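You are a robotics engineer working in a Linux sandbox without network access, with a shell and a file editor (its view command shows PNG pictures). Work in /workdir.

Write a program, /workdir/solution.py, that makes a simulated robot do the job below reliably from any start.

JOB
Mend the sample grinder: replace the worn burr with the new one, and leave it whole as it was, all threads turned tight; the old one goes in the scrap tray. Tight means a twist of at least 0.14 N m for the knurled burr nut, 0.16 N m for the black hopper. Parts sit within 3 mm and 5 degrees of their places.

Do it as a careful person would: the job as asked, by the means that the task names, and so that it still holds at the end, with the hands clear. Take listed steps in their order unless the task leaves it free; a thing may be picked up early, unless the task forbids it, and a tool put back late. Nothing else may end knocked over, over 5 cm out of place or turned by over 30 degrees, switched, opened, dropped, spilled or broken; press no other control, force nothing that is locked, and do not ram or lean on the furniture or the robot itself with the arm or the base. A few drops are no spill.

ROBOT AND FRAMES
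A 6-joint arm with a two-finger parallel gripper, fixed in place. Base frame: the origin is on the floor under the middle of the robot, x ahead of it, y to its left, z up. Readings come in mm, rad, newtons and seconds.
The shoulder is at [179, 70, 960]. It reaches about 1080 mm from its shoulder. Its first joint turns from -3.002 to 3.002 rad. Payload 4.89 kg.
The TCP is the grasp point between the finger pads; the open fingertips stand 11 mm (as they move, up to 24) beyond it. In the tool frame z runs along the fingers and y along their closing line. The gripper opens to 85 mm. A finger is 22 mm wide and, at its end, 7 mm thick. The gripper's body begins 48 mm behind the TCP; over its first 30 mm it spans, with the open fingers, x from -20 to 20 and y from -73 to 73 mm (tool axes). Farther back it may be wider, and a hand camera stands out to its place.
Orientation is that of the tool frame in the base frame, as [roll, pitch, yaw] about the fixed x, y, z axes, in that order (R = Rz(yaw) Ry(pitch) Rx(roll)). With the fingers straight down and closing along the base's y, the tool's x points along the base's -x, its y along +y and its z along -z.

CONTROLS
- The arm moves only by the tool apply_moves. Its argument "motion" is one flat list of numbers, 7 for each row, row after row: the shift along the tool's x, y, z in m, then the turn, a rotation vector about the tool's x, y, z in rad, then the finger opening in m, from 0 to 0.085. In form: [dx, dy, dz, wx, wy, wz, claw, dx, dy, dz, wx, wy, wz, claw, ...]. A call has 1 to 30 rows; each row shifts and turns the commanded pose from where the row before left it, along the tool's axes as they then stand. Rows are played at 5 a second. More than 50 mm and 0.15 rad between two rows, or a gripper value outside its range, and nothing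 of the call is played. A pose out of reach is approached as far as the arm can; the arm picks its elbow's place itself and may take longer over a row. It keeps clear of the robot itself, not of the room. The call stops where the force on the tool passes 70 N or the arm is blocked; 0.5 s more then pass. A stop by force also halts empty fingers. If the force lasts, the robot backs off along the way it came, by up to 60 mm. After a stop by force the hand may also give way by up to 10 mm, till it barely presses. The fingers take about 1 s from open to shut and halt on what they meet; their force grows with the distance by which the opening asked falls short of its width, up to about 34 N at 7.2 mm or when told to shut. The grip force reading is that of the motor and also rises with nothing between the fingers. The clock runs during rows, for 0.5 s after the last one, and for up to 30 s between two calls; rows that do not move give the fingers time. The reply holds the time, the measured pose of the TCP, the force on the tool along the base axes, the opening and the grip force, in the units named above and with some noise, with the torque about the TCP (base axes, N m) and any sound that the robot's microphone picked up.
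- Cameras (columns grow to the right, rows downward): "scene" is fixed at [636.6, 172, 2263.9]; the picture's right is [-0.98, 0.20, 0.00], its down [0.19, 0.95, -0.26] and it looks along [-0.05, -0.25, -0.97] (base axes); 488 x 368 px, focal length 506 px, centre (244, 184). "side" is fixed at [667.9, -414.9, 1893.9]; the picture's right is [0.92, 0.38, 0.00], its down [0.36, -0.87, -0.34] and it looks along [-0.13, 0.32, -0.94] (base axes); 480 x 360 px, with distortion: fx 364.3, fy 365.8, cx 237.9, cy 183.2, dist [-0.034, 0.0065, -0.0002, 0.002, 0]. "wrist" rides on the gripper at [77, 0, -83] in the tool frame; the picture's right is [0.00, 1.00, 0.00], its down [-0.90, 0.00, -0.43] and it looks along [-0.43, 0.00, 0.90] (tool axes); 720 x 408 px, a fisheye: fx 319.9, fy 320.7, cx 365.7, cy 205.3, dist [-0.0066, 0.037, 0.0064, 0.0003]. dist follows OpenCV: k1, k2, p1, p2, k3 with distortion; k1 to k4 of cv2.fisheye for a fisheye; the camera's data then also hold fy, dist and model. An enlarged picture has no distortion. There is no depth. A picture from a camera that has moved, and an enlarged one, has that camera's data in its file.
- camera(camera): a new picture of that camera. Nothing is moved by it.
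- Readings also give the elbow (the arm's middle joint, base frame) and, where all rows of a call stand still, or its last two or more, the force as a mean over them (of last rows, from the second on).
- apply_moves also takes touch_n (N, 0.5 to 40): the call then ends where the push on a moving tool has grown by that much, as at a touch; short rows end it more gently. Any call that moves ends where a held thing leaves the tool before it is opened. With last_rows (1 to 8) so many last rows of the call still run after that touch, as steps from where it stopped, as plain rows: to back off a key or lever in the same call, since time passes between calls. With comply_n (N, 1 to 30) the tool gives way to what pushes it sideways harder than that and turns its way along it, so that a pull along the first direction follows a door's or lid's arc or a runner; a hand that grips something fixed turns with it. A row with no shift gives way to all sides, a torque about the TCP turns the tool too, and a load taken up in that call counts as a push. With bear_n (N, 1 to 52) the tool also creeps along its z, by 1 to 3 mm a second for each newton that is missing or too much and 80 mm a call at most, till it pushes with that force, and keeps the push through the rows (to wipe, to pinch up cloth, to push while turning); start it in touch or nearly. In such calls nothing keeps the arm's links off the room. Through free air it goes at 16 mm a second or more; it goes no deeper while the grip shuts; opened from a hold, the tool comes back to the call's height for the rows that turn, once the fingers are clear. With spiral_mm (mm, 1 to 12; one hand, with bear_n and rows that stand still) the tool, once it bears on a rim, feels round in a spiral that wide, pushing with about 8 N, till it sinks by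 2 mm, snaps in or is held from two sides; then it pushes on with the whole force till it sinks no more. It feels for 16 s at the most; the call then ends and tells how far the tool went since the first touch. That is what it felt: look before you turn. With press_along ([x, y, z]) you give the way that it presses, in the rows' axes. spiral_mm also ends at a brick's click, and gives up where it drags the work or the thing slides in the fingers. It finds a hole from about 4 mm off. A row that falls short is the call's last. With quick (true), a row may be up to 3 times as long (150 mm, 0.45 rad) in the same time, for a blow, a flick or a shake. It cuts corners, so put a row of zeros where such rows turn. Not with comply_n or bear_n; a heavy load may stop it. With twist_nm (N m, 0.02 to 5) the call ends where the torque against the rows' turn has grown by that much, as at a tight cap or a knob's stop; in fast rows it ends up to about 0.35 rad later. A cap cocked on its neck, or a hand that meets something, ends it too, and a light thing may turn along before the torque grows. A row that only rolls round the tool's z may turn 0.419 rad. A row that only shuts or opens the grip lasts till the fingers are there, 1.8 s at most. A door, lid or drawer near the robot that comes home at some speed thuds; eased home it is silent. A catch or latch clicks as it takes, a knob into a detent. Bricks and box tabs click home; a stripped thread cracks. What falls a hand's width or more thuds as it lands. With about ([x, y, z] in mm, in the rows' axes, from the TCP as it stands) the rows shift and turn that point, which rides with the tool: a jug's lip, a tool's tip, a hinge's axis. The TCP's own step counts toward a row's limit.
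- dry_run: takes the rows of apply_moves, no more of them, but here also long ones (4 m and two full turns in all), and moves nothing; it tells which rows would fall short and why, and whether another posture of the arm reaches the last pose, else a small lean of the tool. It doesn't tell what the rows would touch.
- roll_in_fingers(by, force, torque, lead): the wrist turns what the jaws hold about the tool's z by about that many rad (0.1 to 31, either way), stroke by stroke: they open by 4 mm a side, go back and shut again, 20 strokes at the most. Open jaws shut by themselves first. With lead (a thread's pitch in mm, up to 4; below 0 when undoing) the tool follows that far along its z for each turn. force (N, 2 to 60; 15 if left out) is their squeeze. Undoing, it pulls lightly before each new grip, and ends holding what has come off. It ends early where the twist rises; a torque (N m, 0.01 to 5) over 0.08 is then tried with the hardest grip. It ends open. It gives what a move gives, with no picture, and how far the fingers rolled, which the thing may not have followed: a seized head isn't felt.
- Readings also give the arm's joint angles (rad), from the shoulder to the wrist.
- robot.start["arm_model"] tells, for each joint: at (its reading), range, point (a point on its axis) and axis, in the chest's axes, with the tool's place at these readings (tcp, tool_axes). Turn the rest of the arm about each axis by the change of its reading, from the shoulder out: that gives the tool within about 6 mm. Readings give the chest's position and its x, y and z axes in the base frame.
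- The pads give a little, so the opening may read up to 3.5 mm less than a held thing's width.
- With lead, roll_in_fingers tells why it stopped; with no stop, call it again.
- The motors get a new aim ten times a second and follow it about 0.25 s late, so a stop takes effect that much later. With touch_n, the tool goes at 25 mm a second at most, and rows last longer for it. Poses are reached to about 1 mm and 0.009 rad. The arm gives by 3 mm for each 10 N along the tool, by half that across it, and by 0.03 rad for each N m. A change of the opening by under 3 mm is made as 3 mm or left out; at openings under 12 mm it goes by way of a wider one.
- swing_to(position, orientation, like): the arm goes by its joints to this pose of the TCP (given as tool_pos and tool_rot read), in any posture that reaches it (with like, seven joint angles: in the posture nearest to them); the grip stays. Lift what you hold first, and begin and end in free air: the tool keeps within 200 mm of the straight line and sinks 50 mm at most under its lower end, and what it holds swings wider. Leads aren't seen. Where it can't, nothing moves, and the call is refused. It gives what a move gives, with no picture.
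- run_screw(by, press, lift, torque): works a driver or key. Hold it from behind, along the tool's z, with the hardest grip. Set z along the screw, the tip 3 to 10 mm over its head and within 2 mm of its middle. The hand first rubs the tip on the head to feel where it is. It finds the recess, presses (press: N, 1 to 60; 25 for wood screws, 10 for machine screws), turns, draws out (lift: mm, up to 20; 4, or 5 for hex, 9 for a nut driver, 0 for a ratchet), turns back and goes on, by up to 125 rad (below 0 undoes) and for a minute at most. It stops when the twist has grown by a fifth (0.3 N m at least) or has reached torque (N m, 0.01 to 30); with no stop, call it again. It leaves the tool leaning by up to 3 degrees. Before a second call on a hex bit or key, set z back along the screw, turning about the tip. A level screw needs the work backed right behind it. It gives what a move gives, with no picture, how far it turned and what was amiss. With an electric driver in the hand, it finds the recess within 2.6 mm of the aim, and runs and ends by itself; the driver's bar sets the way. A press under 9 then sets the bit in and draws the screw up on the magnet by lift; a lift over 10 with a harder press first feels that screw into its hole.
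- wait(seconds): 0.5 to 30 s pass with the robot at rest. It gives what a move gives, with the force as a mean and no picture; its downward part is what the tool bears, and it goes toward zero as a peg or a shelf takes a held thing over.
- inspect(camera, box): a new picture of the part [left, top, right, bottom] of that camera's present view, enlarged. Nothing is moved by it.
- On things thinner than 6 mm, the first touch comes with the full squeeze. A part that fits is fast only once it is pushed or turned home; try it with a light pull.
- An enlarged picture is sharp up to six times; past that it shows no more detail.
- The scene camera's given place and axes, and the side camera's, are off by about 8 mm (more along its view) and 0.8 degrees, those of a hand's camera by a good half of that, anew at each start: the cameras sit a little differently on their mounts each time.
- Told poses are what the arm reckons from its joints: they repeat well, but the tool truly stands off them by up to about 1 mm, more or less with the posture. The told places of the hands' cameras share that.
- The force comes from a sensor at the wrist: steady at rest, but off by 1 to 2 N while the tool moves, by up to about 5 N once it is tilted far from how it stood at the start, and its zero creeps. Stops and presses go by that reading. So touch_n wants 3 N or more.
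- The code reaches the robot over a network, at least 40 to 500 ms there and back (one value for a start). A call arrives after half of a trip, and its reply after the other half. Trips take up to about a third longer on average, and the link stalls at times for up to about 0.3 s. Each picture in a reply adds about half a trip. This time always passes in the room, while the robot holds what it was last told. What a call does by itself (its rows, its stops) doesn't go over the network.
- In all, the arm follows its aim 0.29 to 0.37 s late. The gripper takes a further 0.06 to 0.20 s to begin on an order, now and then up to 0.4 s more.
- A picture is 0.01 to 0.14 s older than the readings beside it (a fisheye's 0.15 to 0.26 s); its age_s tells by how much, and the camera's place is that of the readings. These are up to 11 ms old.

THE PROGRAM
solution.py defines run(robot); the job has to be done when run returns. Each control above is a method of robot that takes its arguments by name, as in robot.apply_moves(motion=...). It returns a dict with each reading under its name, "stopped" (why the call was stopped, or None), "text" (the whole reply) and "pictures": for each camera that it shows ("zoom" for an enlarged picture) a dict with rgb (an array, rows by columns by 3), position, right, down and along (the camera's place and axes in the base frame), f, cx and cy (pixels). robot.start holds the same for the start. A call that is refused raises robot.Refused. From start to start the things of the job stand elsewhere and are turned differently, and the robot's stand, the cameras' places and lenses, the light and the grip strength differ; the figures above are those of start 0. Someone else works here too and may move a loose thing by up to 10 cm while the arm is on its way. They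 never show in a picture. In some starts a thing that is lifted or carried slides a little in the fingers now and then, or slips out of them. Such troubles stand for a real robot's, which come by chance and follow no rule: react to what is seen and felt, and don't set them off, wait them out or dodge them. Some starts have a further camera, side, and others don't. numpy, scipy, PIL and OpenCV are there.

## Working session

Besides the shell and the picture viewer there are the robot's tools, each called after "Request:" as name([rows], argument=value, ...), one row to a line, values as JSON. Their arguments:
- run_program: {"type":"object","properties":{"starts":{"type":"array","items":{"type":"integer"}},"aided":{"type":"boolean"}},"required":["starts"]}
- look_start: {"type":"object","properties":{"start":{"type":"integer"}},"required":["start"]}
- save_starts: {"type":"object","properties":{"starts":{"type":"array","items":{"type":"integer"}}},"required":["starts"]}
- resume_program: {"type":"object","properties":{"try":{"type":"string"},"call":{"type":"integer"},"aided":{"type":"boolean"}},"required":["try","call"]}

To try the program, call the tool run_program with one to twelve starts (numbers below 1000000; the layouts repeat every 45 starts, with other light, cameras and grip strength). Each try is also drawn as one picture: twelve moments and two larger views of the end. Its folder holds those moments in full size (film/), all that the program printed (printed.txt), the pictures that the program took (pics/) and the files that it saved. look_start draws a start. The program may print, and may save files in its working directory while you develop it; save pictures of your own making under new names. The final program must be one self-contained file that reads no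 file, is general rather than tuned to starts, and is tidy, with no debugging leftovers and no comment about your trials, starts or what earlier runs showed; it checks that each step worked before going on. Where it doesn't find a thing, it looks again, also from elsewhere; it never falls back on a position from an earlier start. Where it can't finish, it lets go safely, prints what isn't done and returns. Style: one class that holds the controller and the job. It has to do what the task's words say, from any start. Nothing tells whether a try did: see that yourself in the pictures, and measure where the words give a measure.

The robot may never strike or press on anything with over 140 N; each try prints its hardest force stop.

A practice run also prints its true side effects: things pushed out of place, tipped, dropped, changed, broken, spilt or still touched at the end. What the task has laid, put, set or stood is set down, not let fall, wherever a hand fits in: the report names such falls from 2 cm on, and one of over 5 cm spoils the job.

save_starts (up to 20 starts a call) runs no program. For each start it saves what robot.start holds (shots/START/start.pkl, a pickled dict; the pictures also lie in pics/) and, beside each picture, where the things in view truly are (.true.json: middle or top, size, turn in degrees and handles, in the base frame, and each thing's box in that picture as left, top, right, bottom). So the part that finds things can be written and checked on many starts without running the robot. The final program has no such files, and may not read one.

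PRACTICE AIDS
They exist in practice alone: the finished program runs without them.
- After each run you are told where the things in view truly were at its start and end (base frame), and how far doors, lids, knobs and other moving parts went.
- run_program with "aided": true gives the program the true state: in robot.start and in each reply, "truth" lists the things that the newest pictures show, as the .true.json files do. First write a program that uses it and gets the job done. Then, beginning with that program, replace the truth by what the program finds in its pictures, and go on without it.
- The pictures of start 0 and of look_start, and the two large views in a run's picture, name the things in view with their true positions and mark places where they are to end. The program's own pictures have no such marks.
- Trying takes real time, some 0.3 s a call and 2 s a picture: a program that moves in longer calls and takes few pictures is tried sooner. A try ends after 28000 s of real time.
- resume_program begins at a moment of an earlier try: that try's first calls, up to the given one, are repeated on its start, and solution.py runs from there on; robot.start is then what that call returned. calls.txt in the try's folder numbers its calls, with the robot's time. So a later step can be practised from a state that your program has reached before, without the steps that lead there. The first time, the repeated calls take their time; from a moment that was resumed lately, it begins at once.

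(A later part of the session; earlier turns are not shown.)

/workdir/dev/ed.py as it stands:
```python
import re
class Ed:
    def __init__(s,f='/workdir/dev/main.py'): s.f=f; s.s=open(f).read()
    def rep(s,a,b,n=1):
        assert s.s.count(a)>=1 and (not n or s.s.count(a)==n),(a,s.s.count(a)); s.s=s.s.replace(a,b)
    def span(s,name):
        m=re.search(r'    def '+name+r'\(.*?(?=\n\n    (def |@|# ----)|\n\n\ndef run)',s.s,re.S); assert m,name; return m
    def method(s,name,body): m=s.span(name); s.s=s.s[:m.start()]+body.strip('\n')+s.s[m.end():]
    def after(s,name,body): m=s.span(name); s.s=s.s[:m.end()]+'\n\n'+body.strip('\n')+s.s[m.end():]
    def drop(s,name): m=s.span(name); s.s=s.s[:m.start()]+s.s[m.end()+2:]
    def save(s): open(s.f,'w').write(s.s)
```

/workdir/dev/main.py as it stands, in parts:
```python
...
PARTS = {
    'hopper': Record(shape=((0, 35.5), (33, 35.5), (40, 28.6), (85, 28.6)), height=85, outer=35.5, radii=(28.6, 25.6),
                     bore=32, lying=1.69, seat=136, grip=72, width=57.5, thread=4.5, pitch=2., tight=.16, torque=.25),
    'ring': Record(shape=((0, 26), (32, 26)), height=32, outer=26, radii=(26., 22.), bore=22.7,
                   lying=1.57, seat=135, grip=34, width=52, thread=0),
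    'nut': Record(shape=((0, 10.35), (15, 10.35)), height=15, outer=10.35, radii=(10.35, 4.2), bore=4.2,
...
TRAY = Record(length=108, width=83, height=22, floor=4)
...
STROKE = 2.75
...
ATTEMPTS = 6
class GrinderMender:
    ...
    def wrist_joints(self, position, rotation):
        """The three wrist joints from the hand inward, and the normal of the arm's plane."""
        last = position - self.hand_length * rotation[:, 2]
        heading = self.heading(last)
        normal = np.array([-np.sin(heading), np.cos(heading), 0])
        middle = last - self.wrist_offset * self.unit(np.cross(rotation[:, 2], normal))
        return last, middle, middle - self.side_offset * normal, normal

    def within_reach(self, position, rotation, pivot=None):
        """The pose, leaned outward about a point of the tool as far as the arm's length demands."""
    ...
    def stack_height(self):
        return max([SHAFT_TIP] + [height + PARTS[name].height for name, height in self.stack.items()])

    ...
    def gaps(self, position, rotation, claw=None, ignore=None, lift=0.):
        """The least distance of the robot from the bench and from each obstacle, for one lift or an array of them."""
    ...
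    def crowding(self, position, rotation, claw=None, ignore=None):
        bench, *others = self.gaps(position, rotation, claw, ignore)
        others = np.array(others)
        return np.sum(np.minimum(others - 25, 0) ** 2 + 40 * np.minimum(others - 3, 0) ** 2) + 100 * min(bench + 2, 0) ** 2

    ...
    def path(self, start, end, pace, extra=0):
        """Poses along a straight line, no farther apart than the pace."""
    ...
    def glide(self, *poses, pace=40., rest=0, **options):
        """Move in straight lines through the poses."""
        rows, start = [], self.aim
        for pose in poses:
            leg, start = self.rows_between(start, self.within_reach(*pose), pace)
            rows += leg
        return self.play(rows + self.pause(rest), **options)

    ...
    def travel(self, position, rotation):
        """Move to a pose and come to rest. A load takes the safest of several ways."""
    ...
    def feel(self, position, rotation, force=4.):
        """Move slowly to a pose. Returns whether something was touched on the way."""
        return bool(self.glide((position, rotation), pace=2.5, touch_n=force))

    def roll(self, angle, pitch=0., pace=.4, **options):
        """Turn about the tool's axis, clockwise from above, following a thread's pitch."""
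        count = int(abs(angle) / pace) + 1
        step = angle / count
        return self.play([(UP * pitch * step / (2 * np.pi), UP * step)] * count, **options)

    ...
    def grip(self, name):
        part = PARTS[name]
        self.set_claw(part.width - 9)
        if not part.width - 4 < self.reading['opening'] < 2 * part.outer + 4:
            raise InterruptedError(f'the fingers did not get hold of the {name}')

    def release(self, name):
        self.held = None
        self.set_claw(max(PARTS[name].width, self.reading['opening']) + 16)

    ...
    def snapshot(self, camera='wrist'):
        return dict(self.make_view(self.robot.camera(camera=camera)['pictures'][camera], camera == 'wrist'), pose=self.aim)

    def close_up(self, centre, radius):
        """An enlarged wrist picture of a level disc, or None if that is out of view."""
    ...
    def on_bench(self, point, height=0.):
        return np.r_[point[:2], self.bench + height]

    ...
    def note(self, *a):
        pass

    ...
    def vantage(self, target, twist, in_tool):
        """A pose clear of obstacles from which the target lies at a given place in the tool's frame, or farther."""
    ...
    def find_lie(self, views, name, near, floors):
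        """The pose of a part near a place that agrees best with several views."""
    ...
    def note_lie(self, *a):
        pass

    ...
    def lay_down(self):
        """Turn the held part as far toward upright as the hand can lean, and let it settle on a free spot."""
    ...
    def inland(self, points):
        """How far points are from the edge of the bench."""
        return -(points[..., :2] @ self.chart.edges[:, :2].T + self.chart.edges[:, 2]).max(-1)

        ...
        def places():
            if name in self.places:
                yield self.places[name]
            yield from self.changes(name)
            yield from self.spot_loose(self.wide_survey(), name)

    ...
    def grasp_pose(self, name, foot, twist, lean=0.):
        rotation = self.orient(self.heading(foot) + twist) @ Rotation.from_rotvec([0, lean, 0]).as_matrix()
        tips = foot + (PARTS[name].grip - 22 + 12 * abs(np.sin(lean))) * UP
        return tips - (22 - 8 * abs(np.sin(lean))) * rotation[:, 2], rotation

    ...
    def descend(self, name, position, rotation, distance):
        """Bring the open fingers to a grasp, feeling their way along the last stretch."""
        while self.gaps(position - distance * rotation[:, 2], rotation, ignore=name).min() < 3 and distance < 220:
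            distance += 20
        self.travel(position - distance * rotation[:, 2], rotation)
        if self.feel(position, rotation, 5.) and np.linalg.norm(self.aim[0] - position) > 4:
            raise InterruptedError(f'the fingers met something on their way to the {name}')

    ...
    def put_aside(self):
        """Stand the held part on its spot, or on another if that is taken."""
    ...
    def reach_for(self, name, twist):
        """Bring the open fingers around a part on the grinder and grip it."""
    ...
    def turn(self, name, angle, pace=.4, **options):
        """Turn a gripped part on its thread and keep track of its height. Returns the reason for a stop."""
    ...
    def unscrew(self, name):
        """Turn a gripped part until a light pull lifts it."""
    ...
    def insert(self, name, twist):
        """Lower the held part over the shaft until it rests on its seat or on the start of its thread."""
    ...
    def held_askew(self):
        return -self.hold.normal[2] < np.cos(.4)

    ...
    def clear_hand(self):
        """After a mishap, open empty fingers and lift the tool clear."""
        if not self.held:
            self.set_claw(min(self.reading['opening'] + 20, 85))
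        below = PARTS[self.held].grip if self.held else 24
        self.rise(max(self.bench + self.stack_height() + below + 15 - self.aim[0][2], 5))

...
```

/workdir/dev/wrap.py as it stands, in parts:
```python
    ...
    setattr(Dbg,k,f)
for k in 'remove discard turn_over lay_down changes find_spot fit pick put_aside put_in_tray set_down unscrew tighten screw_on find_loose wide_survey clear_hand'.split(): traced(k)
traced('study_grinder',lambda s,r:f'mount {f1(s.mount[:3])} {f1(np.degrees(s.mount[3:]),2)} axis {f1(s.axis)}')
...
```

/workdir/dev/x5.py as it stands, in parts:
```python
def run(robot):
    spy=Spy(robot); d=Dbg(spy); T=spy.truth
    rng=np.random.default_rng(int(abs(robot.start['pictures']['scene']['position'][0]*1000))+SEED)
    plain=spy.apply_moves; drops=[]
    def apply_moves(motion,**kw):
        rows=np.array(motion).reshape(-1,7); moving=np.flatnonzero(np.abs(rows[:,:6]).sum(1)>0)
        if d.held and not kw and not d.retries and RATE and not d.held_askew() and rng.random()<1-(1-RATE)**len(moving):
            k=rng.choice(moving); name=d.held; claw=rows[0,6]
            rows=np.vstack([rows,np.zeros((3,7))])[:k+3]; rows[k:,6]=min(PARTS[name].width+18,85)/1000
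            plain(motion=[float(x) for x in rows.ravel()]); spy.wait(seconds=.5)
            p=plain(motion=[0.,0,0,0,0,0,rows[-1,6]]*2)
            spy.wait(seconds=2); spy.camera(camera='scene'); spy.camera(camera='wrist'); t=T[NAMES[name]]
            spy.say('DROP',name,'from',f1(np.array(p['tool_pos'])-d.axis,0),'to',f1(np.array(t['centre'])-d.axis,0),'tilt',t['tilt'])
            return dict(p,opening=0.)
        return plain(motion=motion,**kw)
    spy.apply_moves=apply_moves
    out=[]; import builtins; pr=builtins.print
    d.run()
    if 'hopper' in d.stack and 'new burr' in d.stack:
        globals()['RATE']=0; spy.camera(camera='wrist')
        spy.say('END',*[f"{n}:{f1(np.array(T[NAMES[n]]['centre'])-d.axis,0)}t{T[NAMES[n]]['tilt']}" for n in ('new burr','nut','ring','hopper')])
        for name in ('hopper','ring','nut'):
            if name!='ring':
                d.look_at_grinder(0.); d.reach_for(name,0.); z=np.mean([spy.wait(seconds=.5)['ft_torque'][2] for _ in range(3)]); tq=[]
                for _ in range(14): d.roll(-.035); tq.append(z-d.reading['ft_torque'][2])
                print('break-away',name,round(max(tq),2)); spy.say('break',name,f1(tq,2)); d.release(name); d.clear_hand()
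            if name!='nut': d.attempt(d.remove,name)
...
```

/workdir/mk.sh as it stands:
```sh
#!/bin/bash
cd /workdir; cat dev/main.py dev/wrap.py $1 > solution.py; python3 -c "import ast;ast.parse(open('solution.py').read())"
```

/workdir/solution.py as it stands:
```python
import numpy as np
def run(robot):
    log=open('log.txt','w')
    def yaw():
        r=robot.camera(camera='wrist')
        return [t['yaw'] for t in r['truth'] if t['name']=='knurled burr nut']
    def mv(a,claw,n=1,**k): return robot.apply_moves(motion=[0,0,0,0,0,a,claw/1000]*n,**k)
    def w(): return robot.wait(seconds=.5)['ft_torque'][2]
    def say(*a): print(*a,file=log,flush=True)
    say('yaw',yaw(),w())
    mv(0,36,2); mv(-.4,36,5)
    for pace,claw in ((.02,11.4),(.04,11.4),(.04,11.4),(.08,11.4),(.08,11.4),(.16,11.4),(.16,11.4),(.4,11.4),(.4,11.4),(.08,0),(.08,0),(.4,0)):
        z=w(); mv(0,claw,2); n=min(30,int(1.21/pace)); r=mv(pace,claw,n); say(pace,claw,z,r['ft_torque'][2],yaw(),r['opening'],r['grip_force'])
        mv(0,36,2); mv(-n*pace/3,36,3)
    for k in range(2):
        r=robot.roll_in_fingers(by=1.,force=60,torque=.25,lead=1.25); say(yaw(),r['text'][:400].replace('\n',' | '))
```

View /workdir/m.png

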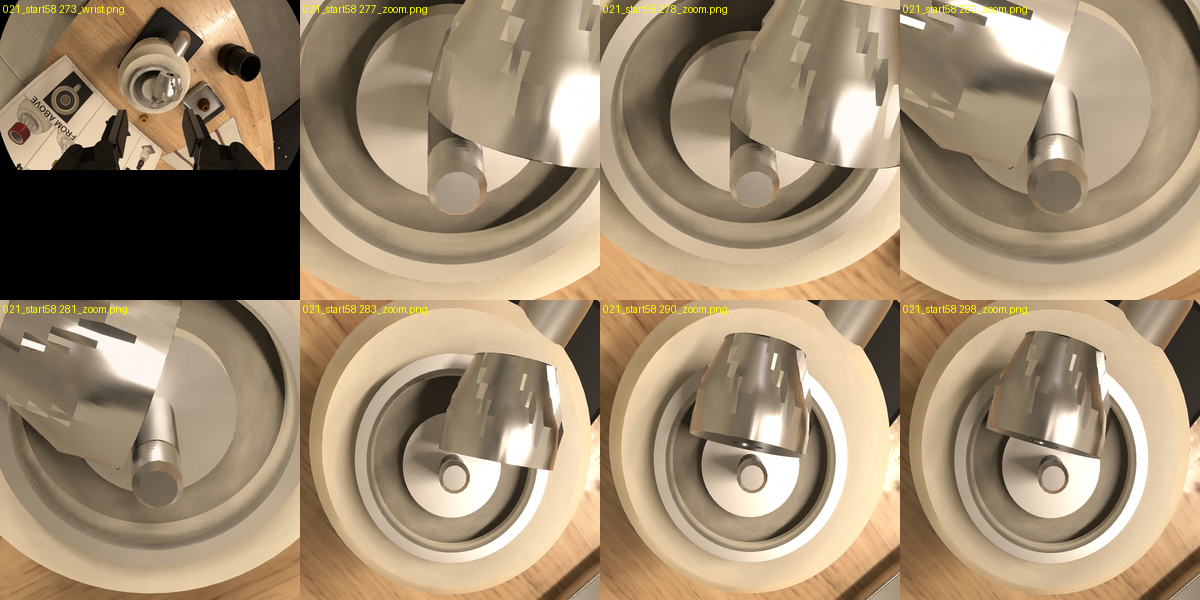

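```bash
cd /workdir && awk '/DROP new burr/{f=1} f' runs/021_start63/log.txt | grep -v " m \|clear_hand" | cut -c1-190 | head -24; echo; awk '/DROP nut/{f=1} f' runs/021_start93/log.txt | grep -v " m \|clear_hand" | cut -c1-190 | tail -22; grep -E "prepare|study" runs/021_start93/log.txt runs/021_start63/log.txt | cut -c1-220; ls runs/021_start63/lie* runs/021_start93/lie* runs/021_start64/lie*
```

```text
 150  330.9 DROP new burr from (142 0 136) to (172 -13 18) tilt 110
 150  330.9 ! fit InterruptedError('the new burr slipped out of the fingers')
 152  335.4 > fit new burr
 152  335.4 > pick new burr
 152  335.4 > find_loose new burr
 165  358.2    lie new burr score 0.60 c=(830.0 -287.7 927.3) n=(0.80 -0.49 -0.34) tilt 110 err (0.0 -1.7 -0.7) truetilt 110 yaw -133.0
 165  358.2 > turn_over new burr
 169  393.9 ! turn_over InterruptedError('the fingers did not get hold of the new burr')
 169  393.9 ! find_loose InterruptedError('the fingers did not get hold of the new burr')
 169  393.9 ! pick InterruptedError('the fingers did not get hold of the new burr')
 169  393.9 ! fit InterruptedError('the fingers did not get hold of the new burr')
 171  399.0 > fit new burr
 171  399.0 > pick new burr
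 171  399.0 > find_loose new burr
 183  425.0    lie new burr score 0.58 c=(830.9 -285.2 927.3) n=(0.80 -0.49 -0.34) tilt 110 err (-0.1 -1.2 -1.7) truetilt 111 yaw -134.0
 183  425.0 > turn_over new burr
 186  451.5 ! turn_over InterruptedError('the fingers did not get hold of the new burr')
 186  451.5 ! find_loose InterruptedError('the fingers did not get hold of the new burr')
 186  451.5 ! pick InterruptedError('the fingers did not get hold of the new burr')
 186  451.5 ! fit InterruptedError('the fingers did not get hold of the new burr')
 188  456.5 > fit new burr
 188  456.5 > pick new burr
 188  456.5 > find_loose new burr
 200  482.3    lie new burr score 0.54 c=(830.9 -283.5 927.3) n=(0.75 -0.57 -0.34) tilt 110 err (-0.1 -1.5 -1.7) truetilt 111 yaw -136.0

 179  409.3 ! remove InterruptedError('the fingers met something on their way to the nut')
 181  414.2 > remove nut
 181  414.2 > pick nut
 181  414.2 > find_loose nut
 193  435.0    lie nut score 0.99 c=(459.6 -180.0 917.6) n=(0.00 0.00 1.00) tilt 0 err (-0.4 -1.0 0.6) truetilt 0 yaw 155.0
 197  465.4    ~ {'touch_n': 5.0} stopped in row 9: touch p (456.0 -176.7 946.0) F (-0.6 -0.6 1.3) op 40.4
 197  465.4 ! pick InterruptedError('the fingers met something on their way to the nut')
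 197  465.4 ! remove InterruptedError('the fingers met something on their way to the nut')
 199  470.5 > remove nut
 199  470.5 > pick nut
 199  470.5 > find_loose nut
 211  491.1    lie nut score 0.97 c=(459.7 -180.0 917.6) n=(0.00 0.00 1.00) tilt 0 err (-0.3 -1.0 0.6) truetilt 0 yaw 155.0
 215  521.1    ~ {'touch_n': 5.0} stopped in row 10: touch p (456.2 -176.4 945.9) F (-0.8 -0.4 1.7) op 40.4
 215  521.1 ! pick InterruptedError('the fingers met something on their way to the nut')
 215  521.1 ! remove InterruptedError('the fingers met something on their way to the nut')
 217  526.0 > remove nut
 217  526.0 > pick nut
 217  526.0 > find_loose nut
 229  546.8    lie nut score 0.99 c=(459.2 -179.9 917.6) n=(0.00 0.00 1.00) tilt 0 err (-0.8 -0.9 0.6) truetilt 0 yaw 155.0
 233  577.7    ~ {'touch_n': 5.0} stopped in row 9: touch p (456.0 -176.5 946.1) F (-0.4 0.0 0.8) op 40.4
 233  577.7 ! pick InterruptedError('the fingers met something on their way to the nut')
 233  577.7 ! remove InterruptedError('the fingers met something on their way to the nut')
runs/021_start93/log.txt:   0    0.0 > prepare
runs/021_start93/log.txt:   5    5.2 > study_grinder
runs/021_start93/log.txt:  26   42.9 < study_grinder mount (-2.2 0.7 0.3) (-0.23 0.18 -0.03) axis (567.9 -242.5 910.1)
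runs/021_start93/log.txt:  33   57.9 < prepare card ('(603.9 -344.5 910.1)', '(0.06 -1.00)', 1.92) true [604.0, -437.0, 1043.0] tray (730.4 -115.0 932.1) 1.14 true [731.0, -112.0, 914.0]
runs/021_start63/log.txt:   0    0.0 > prepare
runs/021_start63/log.txt:   5    5.0 > study_grinder
runs/021_start63/log.txt:  26   45.1 < study_grinder mount (-5.1 -0.2 -2.7) (-0.39 0.17 0.14) axis (658.2 -272.7 910.5)
runs/021_start63/log.txt:  33   61.0 < prepare card ('(658.2 -422.7 910.5)', '(-0.06 -1.00)', 1.96) true [653.0, -518.0, 1043.0] tray (810.7 -250.2 932.5) 1.11 true [811.0, -248.0, 914.0]
runs/021_start63/lie0165.pkl
runs/021_start63/lie0183.pkl
runs/021_start63/lie0200.pkl
runs/021_start64/lie0184.pkl
runs/021_start64/lie0346.pkl
runs/021_start64/lie0359.pkl
runs/021_start64/lie0382.pkl
runs/021_start64/lie0395.pkl
runs/021_start64/lie0405.pkl
runs/021_start64/lie0418.pkl
runs/021_start93/lie0157.pkl
runs/021_start93/lie0175.pkl
runs/021_start93/lie0193.pkl
runs/021_start93/lie0211.pkl
runs/021_start93/lie0229.pkl
```

```bash
cd /workdir && python3 dev/t12.py runs/021_start63/lie0165.pkl runs/021_start93/lie0229.pkl runs/021_start64/lie0346.pkl; cat dev/t12.py dev/t13.py
```

```text
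import pickle,sys,glob,numpy as np,cv2
from PIL import Image
rows=[]
for f in sys.argv[1:]:
    d=pickle.load(open(f,'rb')); ims=[]
    sys.path.insert(0,'dev'); import main
    g=main.GrinderMender.__new__(main.GrinderMender); g.mount=d['mount']
    P=main.PARTS[d['name']]; c=np.array(d['truth']['centre'])
    for v in d['views']:
        p=g.project(v,c); o,_=g.camera_pose(v); r=int(v['f']*(np.hypot(P.outer,P.height/2)+5)/np.linalg.norm(c-o))
        ims.append(cv2.resize(cv2.getRectSubPix(v['rgb'],(2*r,2*r),(float(p[0]),float(p[1]))),(190,190),interpolation=cv2.INTER_AREA))
    rows.append(np.hstack(ims))
if len(rows)%2: rows.append(rows[0]*0)
Image.fromarray(np.vstack([np.hstack(rows[i:i+2]) for i in range(0,len(rows),2)])).save('m.png')
import pickle,sys,glob,numpy as np,time
sys.path.insert(0,'dev'); import main
from multiprocessing import Pool
def one(f):
    d=pickle.load(open(f,'rb'))
    g=main.GrinderMender.__new__(main.GrinderMender); g.mount=d['mount']; g.axis=d['axis']; g.bench=d['bench']; g.wood=d["wood"]; g.places={}
    notes=[]; g.note=lambda *a:notes.append(round(float(a[1]),2))
    views=[dict(v,rgb=v['rgb'].astype(np.float32),tone=np.sqrt(v['rgb'].astype(np.float32)+4)) for v in d['views']]
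    t0=time.process_time(); lie=g.find_lie(views,d['name'],d['near'],d['floors']); t=d['truth']
    az=np.degrees(np.arctan2(lie.normal[1],lie.normal[0]))
    return f"{f[5:]} {d['name']} sc {lie.score:.2f} tilt {np.degrees(np.arccos(lie.normal[2])):.0f}/{t['tilt']} az {az:.0f}/{t['yaw']} err {np.round(g.middle(d['name'],lie)-t['centre'],1)} {notes} cpu {time.process_time()-t0:.0f}"
if __name__=='__main__':
    fs=sorted(sum([glob.glob(a) for a in sys.argv[1:]],[]))
    with Pool(4) as p:
        for r in p.imap(one,fs): print(r)
```

View /workdir/m.png

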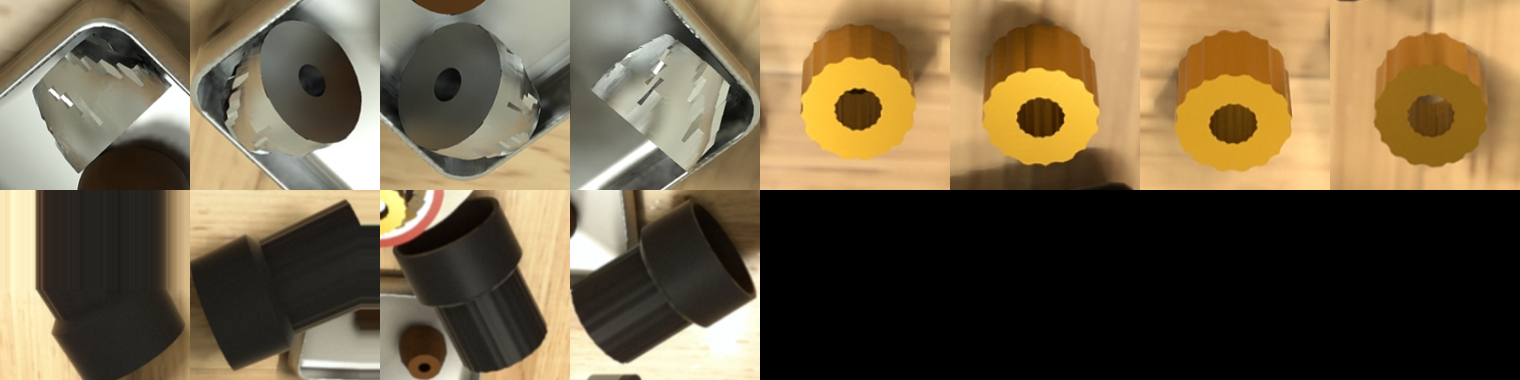

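```bash
cd /workdir && ls runs/021_start93/film; python3 - <<'E'
from PIL import Image
import glob
fs=sorted(glob.glob('runs/021_start93/film/*.png'))
ims=[Image.open(f).convert('RGB') for f in fs[-6:]]
print([i.size for i in ims])
W=480; ims=[i.resize((W,int(i.size[1]*W/i.size[0]))) for i in ims]
H=max(i.size[1] for i in ims); m=Image.new('RGB',(3*W,2*H))
for k,i in enumerate(ims): m.paste(i,(k%3*W,k//3*H))
m.save('m.png')
E
```

```text
00_0s.png
01_26s.png
02_58s.png
03_87s.png
04_113s.png
05_139s.png
06_182s.png
07_230s.png
08_289s.png
09_369s.png
10_487s.png
11_585s.png
[(640, 400), (640, 400), (640, 400), (640, 400), (640, 400), (640, 400)]
```

View /workdir/m.png

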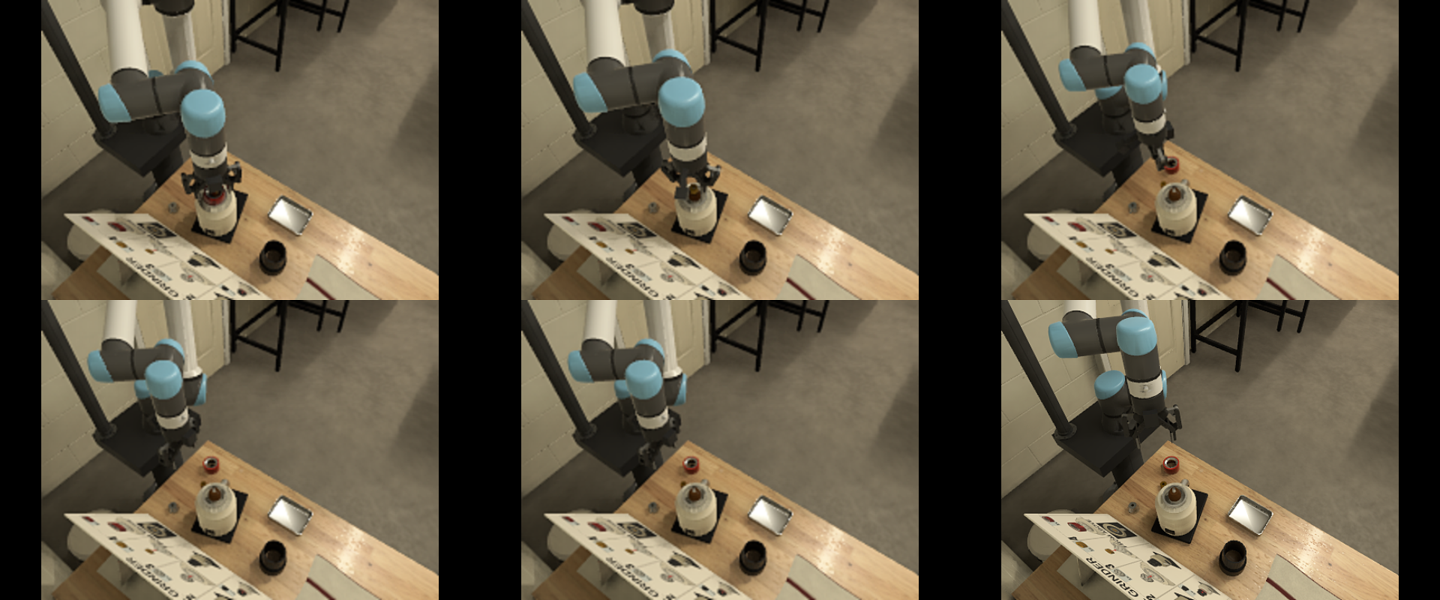

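```bash
cd /workdir && cat > /tmp/e1.py <<'E'
import sys; sys.path.insert(0,'dev')
from ed import Ed
e=Ed()
e.rep("from types import SimpleNamespace as Record\n","from contextlib import suppress\nfrom types import SimpleNamespace as Record\n")
e.rep("        self.fallen = set()\n","        self.fallen = set()\n        self.misses = []\n")
e.rep("tight=.16, torque=.25","tight=.16, torque=.24")
# obstacles and tray walls
e.method('obstacles','''
    def obstacles(self, ignore):
        """Upright cylinders as x, y, radius and height over the bench."""
        things = [[*foot[:2], PARTS[name].outer, foot[2] - self.bench + PARTS[name].height]
                  for name, foot in self.places.items() if name != ignore]
        if self.axis is not None:
            things += [[*self.axis[:2], radius, height] for radius, height in
                       ((120, 10), (85, 118), (54, 138), (36, self.stack_height()))]
        return np.array(things).reshape(-1, 4)

    def off_tray(self, points):
        """How far points are outside the tray's wall, seen from above."""
        x, y, _ = np.moveaxis(np.abs((points - self.tray.centre) @ self.tray.axes), -1, 0)
        return np.maximum(x - TRAY.length / 2, y - TRAY.width / 2)

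    def at_grinder(self, point):
        return np.linalg.norm((point - self.axis)[:2]) < 70
''')
e.rep("""        if self.card is not None:
            along, behind, _ = ((centres""","""        if self.tray is not None:
            gaps.append(np.maximum(self.off_tray(centres) * np.sign(self.off_tray(position)), heights - TRAY.height))
        if self.card is not None:
            along, behind, _ = ((centres""")
e.rep("""        points, room = self.chart.points, self.chart.room - outer
""","""        points = self.chart.points
        room = np.minimum(self.chart.room, self.off_tray(points) - 8) - outer
""")
e.rep("""        costs = [self.crowding(*pose, 50, 'tray') + 15 * (twist - self.twist()) ** 2
                 + 400 * abs(pose[1][:, 1] @ self.tray.axes[:, 1]) for twist, pose in zip(twists, poses)]
""","""        costs = [self.crowding(*pose, 50) + 15 * (twist - self.twist()) ** 2 for twist, pose in zip(twists, poses)]
""")
e.rep("""        return bool((np.abs((middle - floor) @ self.tray.axes) < [45, 33, 20]).all())""",
"""        return self.off_tray(middle) < -8 and middle[2] < floor[2] + 20""")
e.rep('''        """How likely the load is to be lost on a route: the longer, higher and nearer to the bench's edge, the more."""''',
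      '''        """What is at stake on a route: the longer, the higher and the nearer to the bench's edge or the tray, the more."""''')
e.rep("np.exp(-self.inland(middles) / 120))","np.exp(-self.inland(middles) / 120) * (1 + 3 * (self.off_tray(middles) < 25)))")
# losing a part
e.rep("""                name, self.held = self.held, None
                self.places[name] = self.on_bench(self.aim[0])
                self.fallen.add(name)
""","""                name, self.held = self.held, None
                self.lose(name, self.aim[0])
""")
e.after('release','''
    def lose(self, name, point):
        """Note that a part lies somewhere below a point, in an unknown pose."""
        self.stack.pop(name, None)
        self.places[name] = self.on_bench(point, self.stack_height() * self.at_grinder(point))
        self.fallen.add(name)
''')
e.rep("""        self.reach_for(name, twist)
        if part.thread:
            self.unscrew(name)
""","""        try:
            self.reach_for(name, twist)
            if part.thread:
                self.unscrew(name)
        except InterruptedError:
            self.lose(name, self.axis)
            raise
""")
e.rep("""            del self.stack[name]
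            self.places[name] = self.axis
""","""            self.lose(name, self.axis)
""")
e.rep("if name in self.places and np.linalg.norm((self.places[name] - self.axis)[:2]) < 70:","if name in self.places and self.at_grinder(self.places[name]):")
e.rep("""            if sight is not None and -6 < sight.foot[2] - foot[2] < 60:
""","""            if (sight is not None and -6 < sight.foot[2] - foot[2] < 60
                    and np.linalg.norm((sight.foot - foot)[:2]) < .4 * part.outer):
""")
# grasps that failed
e.method('awkwardness','''
    def awkwardness(self, pose, claw, ignore):
        """The cost of a pose that is near the things around, folds the arm up, is out of reach or has failed before."""
        last, _, _, normal = self.wrist_joints(*pose)
        folded = min(np.hypot(*(last - self.base)[:2]) - 330, 0) ** 2 + 600 * (pose[1][:, 2] @ normal) ** 4
        failed = sum((pose[1][:, 1] @ rotation[:, 1]) ** 8 + np.exp(-4 * np.sum((pose[1] - rotation) ** 2))
                     for position, rotation in self.misses if np.linalg.norm(pose[0] - position) < 30)
        return (self.crowding(*pose, claw, ignore) + folded + 3000 * failed
                + 40000 * np.linalg.norm(self.within_reach(*pose)[1] - pose[1]))
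''')
e.method('descend','''
    def grasp(self, name, position, rotation, distance):
        """Bring the open fingers around a loose part, feeling their way along the last stretch, and grip it."""
        while self.gaps(position - distance * rotation[:, 2], rotation, ignore=name).min() < 3 and distance < 220:
            distance += 20
        self.travel(position - distance * rotation[:, 2], rotation)
        try:
            if self.feel(position, rotation, 5.) and np.linalg.norm(self.aim[0] - position) > 4:
                raise InterruptedError(f'the fingers met something on their way to the {name}')
            self.grip(name)
        except InterruptedError:
            self.misses.append((position, rotation))
            raise
''')
e.rep("""        self.descend(name, position, rotation, 45)
        self.grip(name)
""","""        self.grasp(name, position, rotation, 45)
""")
e.rep("""        self.descend(name, position + self.places[name] - foot, rotation, distance)
        self.grip(name)
""","""        self.grasp(name, position + self.places[name] - foot, rotation, distance)
""")
e.rep("leans=(0, .08, -.08, .16, -.16, .3, -.3), ignore=None):","leans=(0, .08, -.08, .16, -.16, .3, -.3)):")
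e.rep("PARTS[name].width + 16, ignore or name)","PARTS[name].width + 16, name)")
# second look
e.method('examine','''
    def examine(self, name, near, floors=range(0, 11, 2)):
        """Look from four sides at a place where a part may lie in any pose. Returns its foot and normal, or None."""
        part = PARTS[name]
        for least in (.55, .47):
            middle = self.on_bench(near, np.mean(floors) + part.outer)
            views = []
            for twist in sorted((-2.35, -.8, .8, 2.35), reverse=bool(self.twist() > 0)):
                self.travel(*self.vantage(middle, twist, (-60, 0, 100 + part.outer)))
                views.append(self.close_up(middle, 2 * part.outer + 45) or self.snapshot())
            lie = self.find_lie(views, name, near, floors)
            self.note_lie(name, near, floors, views, lie)
            if not .4 < lie.score < least:
                break
            near = self.middle(name, lie)
        return lie if lie.score > least else None
''')
# tightening
e.method('regrip','''
    def wind_back(self, name, twist):
        """Let go of a part on its thread and turn the open fingers back, centred on the axis."""
        self.release(name)
        self.roll(self.twist() - twist)
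        self.glide(self.grasp_pose(name, self.on_bench(self.axis, self.stack[name]), twist))

    def regrip(self, name, twist):
        self.wind_back(name, twist)
        self.grip(name)
''')
e.method('tighten','''
    def tighten(self, name):
        """Turn a seated part in small steps to its torque. Returns the most that two readings in a row showed."""
        part = PARTS[name]
        self.wind_back(name, 1.)
        zero = np.mean([self.robot.wait(seconds=.5)['ft_torque'][2] for _ in range(3)])
        self.grip(name)
        last = reached = 0.
        for _ in range(32):
            self.roll(np.clip(.75 * (part.torque - max(last, reached)), .03, .07))
            torque = self.reading['ft_torque'][2] - zero
            self.note('torque', torque)
            last, reached = torque, max(reached, min(last, torque))
            if reached >= part.torque:
                break
        return reached
''')
e.method('screw_on','''
    def screw_on(self, name):
        """Run a gripped part down its thread and tighten it. Fingers that slip early get further passes."""
        part = PARTS[name]
        torques = []
        for _ in range(int(part.thread / part.pitch * np.pi / STROKE) + 7):
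            near = self.stack[name] - part.seat < part.pitch + 1
            if self.turn(name, self.twist() + STROKE, .15 if near else .35, twist_nm=.08):
                self.note('stop at', self.stack[name] - part.seat)
                if self.stack[name] - part.seat > 2.5:
                    self.regrip(name, 1.)
                    if self.turn(name, 1., .08, twist_nm=.1):
                        raise InterruptedError(f'the {name} binds before it is home')
                else:
                    torques.append(self.tighten(name))
                    if max(torques) >= part.tight + .045 * (len(torques) < 3):
                        return
            self.regrip(name, STROKE)
        raise InterruptedError(f'the {name} does not come tight')
''')
e.method('let_go','''
    def let_go(self):
        """Leave a held part on the bench, or else on whatever is below it, and lift the open hand clear."""
        with suppress(*self.troubles):
            if self.held:
                self.clear_hand()
                self.lay_down() if self.held_askew() else self.put_aside()
        with suppress(*self.troubles):
            if self.held:
                self.feel(self.on_bench(self.aim[0]), self.aim[1])
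                self.release(self.held)
        with suppress(*self.troubles):
            self.clear_hand()
''')
e.method('attempt','''
    def attempt(self, step, *arguments):
        for self.retries in range(ATTEMPTS):
            try:
                if self.retries:
                    self.clear_hand()
                return step(*arguments)
            except InterruptedError as trouble:
                print(f'Setback: {trouble}.')
        raise RuntimeError('a step failed again and again')
''')
e.rep("        except (RuntimeError, InterruptedError, self.robot.Refused) as trouble:","        except self.troubles as trouble:")
e.rep("        self.robot = robot\n","        self.robot = robot\n        self.troubles = RuntimeError, InterruptedError, robot.Refused\n")
e.save()
E
python3 /tmp/e1.py && grep -n "places\[" dev/main.py && python3 dev/t13.py 'runs/021_start*/lie*.pkl' | cut -c1-150
```

```text
339:        self.places[name] = self.on_bench(point, self.stack_height() * self.at_grinder(point))
715:        self.places[name] = self.spots[name] = spot
882:                yield self.places[name]
894:                self.places[name] = np.r_[self.middle(name, lie)[:2], lie.foot[2]]
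1148:        foot = self.places[name]
1156:        self.places[name] = self.standing(name, sight)
1157:        self.spots.setdefault(name, self.places[name])
1158:        self.grasp(name, position + self.places[name] - foot, rotation, distance)
1159:        self.take_hold(name, self.places[name])
1173:        self.places[name] = np.r_[landed[:2], foot[2]]
1207:        self.places[name] = self.on_bench(middle, TRAY.floor)
1324:                self.places['new burr'] = lie.foot
1353:            del self.places[name]
1361:        if name in self.places and self.at_grinder(self.places[name]):
021_start57/lie0071.pkl hopper sc 0.59 tilt 90/84 az 175/77.0 err [0.5 0.2 1. ] [] cpu 7
021_start57/lie0091.pkl hopper sc 0.73 tilt 97/97 az -30/-109.0 err [0.6 0.2 0.7] [] cpu 7
021_start57/lie0113.pkl hopper sc 0.89 tilt 0/0 az 0/37.0 err [-0.3  0.7  1.1] [] cpu 7
021_start57/lie0453.pkl ring sc 0.99 tilt 0/0 az 0/164.0 err [-1.   0.8  0.6] [-0.28, -0.26, -0.23, -0.22] cpu 10
021_start58/lie0130.pkl nut sc 0.94 tilt 180/180 az 0/-139.0 err [-0.2  0.5  0.5] [] cpu 18
021_start58/lie0169.pkl worn burr sc 0.32 tilt 110/0 az -74/-166.0 err [ 203.4   58.3 -140.1] [] cpu 13
021_start58/lie0183.pkl worn burr sc 0.77 tilt 110/0 az -79/-166.0 err [ 143.8  -70.8 -140.2] [] cpu 13
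021_start58/lie0204.pkl worn burr sc 0.93 tilt 0/0 az 0/-166.0 err [-153.4  -74.1 -143. ] [] cpu 12
021_start60/lie0138.pkl nut sc 0.65 tilt 90/90 az 0/92.0 err [-0.8 -0.4  1.3] [] cpu 17
021_start60/lie0157.pkl nut sc 0.72 tilt 90/90 az 45/-43.0 err [-0.1 -0.1  1.3] [] cpu 17
021_start60/lie0178.pkl nut sc 0.89 tilt 0/0 az 0/31.0 err [-0.4 -0.3  1.4] [] cpu 17
021_start61/lie0150.pkl worn burr sc 0.33 tilt 110/0 az 95/162.0 err [ 129.6  119.4 -139.7] [] cpu 12
021_start62/lie0085.pkl ring sc 1.07 tilt 0/0 az 0/58.0 err [-0.5  0.   0.1] [-0.29, -0.26, -0.19, -0.23] cpu 9
021_start63/lie0165.pkl new burr sc 0.98 tilt 0/110 az 0/-133.0 err [-18.7  38.3  -1.5] [] cpu 11
021_start63/lie0183.pkl new burr sc 0.98 tilt 0/111 az 0/-134.0 err [-16.3  38.8  -2.5] [] cpu 11
021_start63/lie0200.pkl new burr sc 0.96 tilt 0/111 az 0/-136.0 err [-12.   39.4  -2.5] [] cpu 11
021_start64/lie0184.pkl worn burr sc 0.34 tilt 110/0 az 42/173.0 err [ 254.    71.3 -140. ] [] cpu 12
021_start64/lie0346.pkl hopper sc 0.35 tilt 97/76 az 10/-51.0 err [-167.9  -69.8  122.1] [] cpu 10
021_start64/lie0359.pkl hopper sc 0.38 tilt 180/76 az 0/-51.0 err [-147.8    4.6   -1.3] [] cpu 7
021_start64/lie0382.pkl hopper sc 0.50 tilt 90/76 az 30/-51.0 err [-0.8  1.8  1.7] [] cpu 7
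021_start64/lie0395.pkl hopper sc 0.39 tilt 0/76 az 0/-51.0 err [-152.2  -10.9   -1.3] [] cpu 7
021_start64/lie0405.pkl hopper sc 0.46 tilt 75/76 az 31/-51.0 err [-1.1  0.4  1.4] [] cpu 7
021_start64/lie0418.pkl hopper sc 0.40 tilt 0/76 az 0/-51.0 err [-110.5  -64.4   -1.3] [] cpu 7
021_start90/lie0143.pkl worn burr sc 0.35 tilt 110/0 az -154/171.0 err [ 231.5   79.  -132.1] [] cpu 12
021_start90/lie0210.pkl nut sc 0.95 tilt 0/180 az 0/114.0 err [-1.3 -0.6  0.6] [] cpu 18
021_start90/lie0250.pkl nut sc 0.77 tilt 90/90 az -130/-40.0 err [ 0.1 -0.3  0.4] [] cpu 18
021_start90/lie0270.pkl nut sc 0.93 tilt 0/0 az 0/32.0 err [-0.9  0.1  0.6] [] cpu 18
021_start90/lie0362.pkl ring sc 0.97 tilt 180/180 az -180/46.0 err [-0.6 -1.6  0.1] [0.22, 0.14, 0.43, 0.5] cpu 10
021_start90/lie0382.pkl ring sc 1.04 tilt 180/180 az -180/173.0 err [-1.1 -0.4  0.1] [0.43, 0.42, 0.24, 0.28] cpu 9
021_start90/lie0401.pkl ring sc 0.77 tilt 90/90 az -160/-69.0 err [-0.1 -1.1 -0. ] [0.01, -0.18, -0.0, -0.4] cpu 9
021_start90/lie0421.pkl ring sc 1.07 tilt 0/0 az 0/-1.0 err [-0.6 -0.7  0.1] [-0.24, -0.16, -0.25, -0.29] cpu 9
021_start91/lie0085.pkl ring sc 1.07 tilt 0/0 az 0/-175.0 err [0.9 0.3 0.3] [-0.21, -0.24, -0.25, -0.27] cpu 9
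021_start91/lie0186.pkl new burr sc 0.73 tilt 0/0 az 0/-131.0 err [0.6 0.  0.3] [] cpu 12
021_start92/lie0130.pkl nut sc 0.96 tilt 0/0 az 0/68.0 err [ 0.3 -0.8  0.4] [] cpu 18
021_start92/lie0162.pkl worn burr sc 0.36 tilt 110/0 az 111/-179.0 err [ 204.9  -18.9 -140.3] [] cpu 12
021_start92/lie0204.pkl new burr sc 0.58 tilt 110/110 az 101/-168.0 err [ 0.1 -0.3  0.7] [] cpu 12
021_start92/lie0221.pkl new burr sc 0.55 tilt 110/110 az 148/-119.0 err [0.5 0.6 0.7] [] cpu 12
021_start92/lie0241.pkl new burr sc 0.78 tilt 0/0 az 0/-47.0 err [-0.5 -1.3 -0.1] [] cpu 11
021_start92/lie0381.pkl hopper sc 0.37 tilt 0/0 az 0/-70.0 err [-144.3   69.8  132.4] [] cpu 9
021_start92/lie0392.pkl hopper sc 0.92 tilt 0/0 az 0/-70.0 err [ 0.2 -1.8  0.4] [] cpu 7
021_start93/lie0157.pkl nut sc 0.99 tilt 0/0 az 0/155.0 err [-0.4 -0.8  0.6] [] cpu 18
021_start93/lie0175.pkl nut sc 0.98 tilt 180/0 az 0/155.0 err [-0.4 -1.3  0.6] [] cpu 17
021_start93/lie0193.pkl nut sc 0.99 tilt 0/0 az 0/155.0 err [-0.4 -1.   0.6] [] cpu 17
021_start93/lie0211.pkl nut sc 0.97 tilt 0/0 az 0/155.0 err [-0.3 -1.   0.6] [] cpu 17
021_start93/lie0229.pkl nut sc 0.99 tilt 0/0 az 0/155.0 err [-0.8 -0.9  0.6] [] cpu 16
```

```bash
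cd /workdir && python3 - <<'E'
s=open('dev/x5.py').read()
i=s.index("    out=[]; import builtins")
s=s[:i]+"    d.run()\nSEED=1; RATE=1/60\n"
open('dev/x6.py','w').write(s)
E
sed -i "s/'remove discard turn_over/'search_grinder lose remove discard turn_over/" dev/wrap.py && ./mk.sh dev/x6.py
```

```text
(no output)
```

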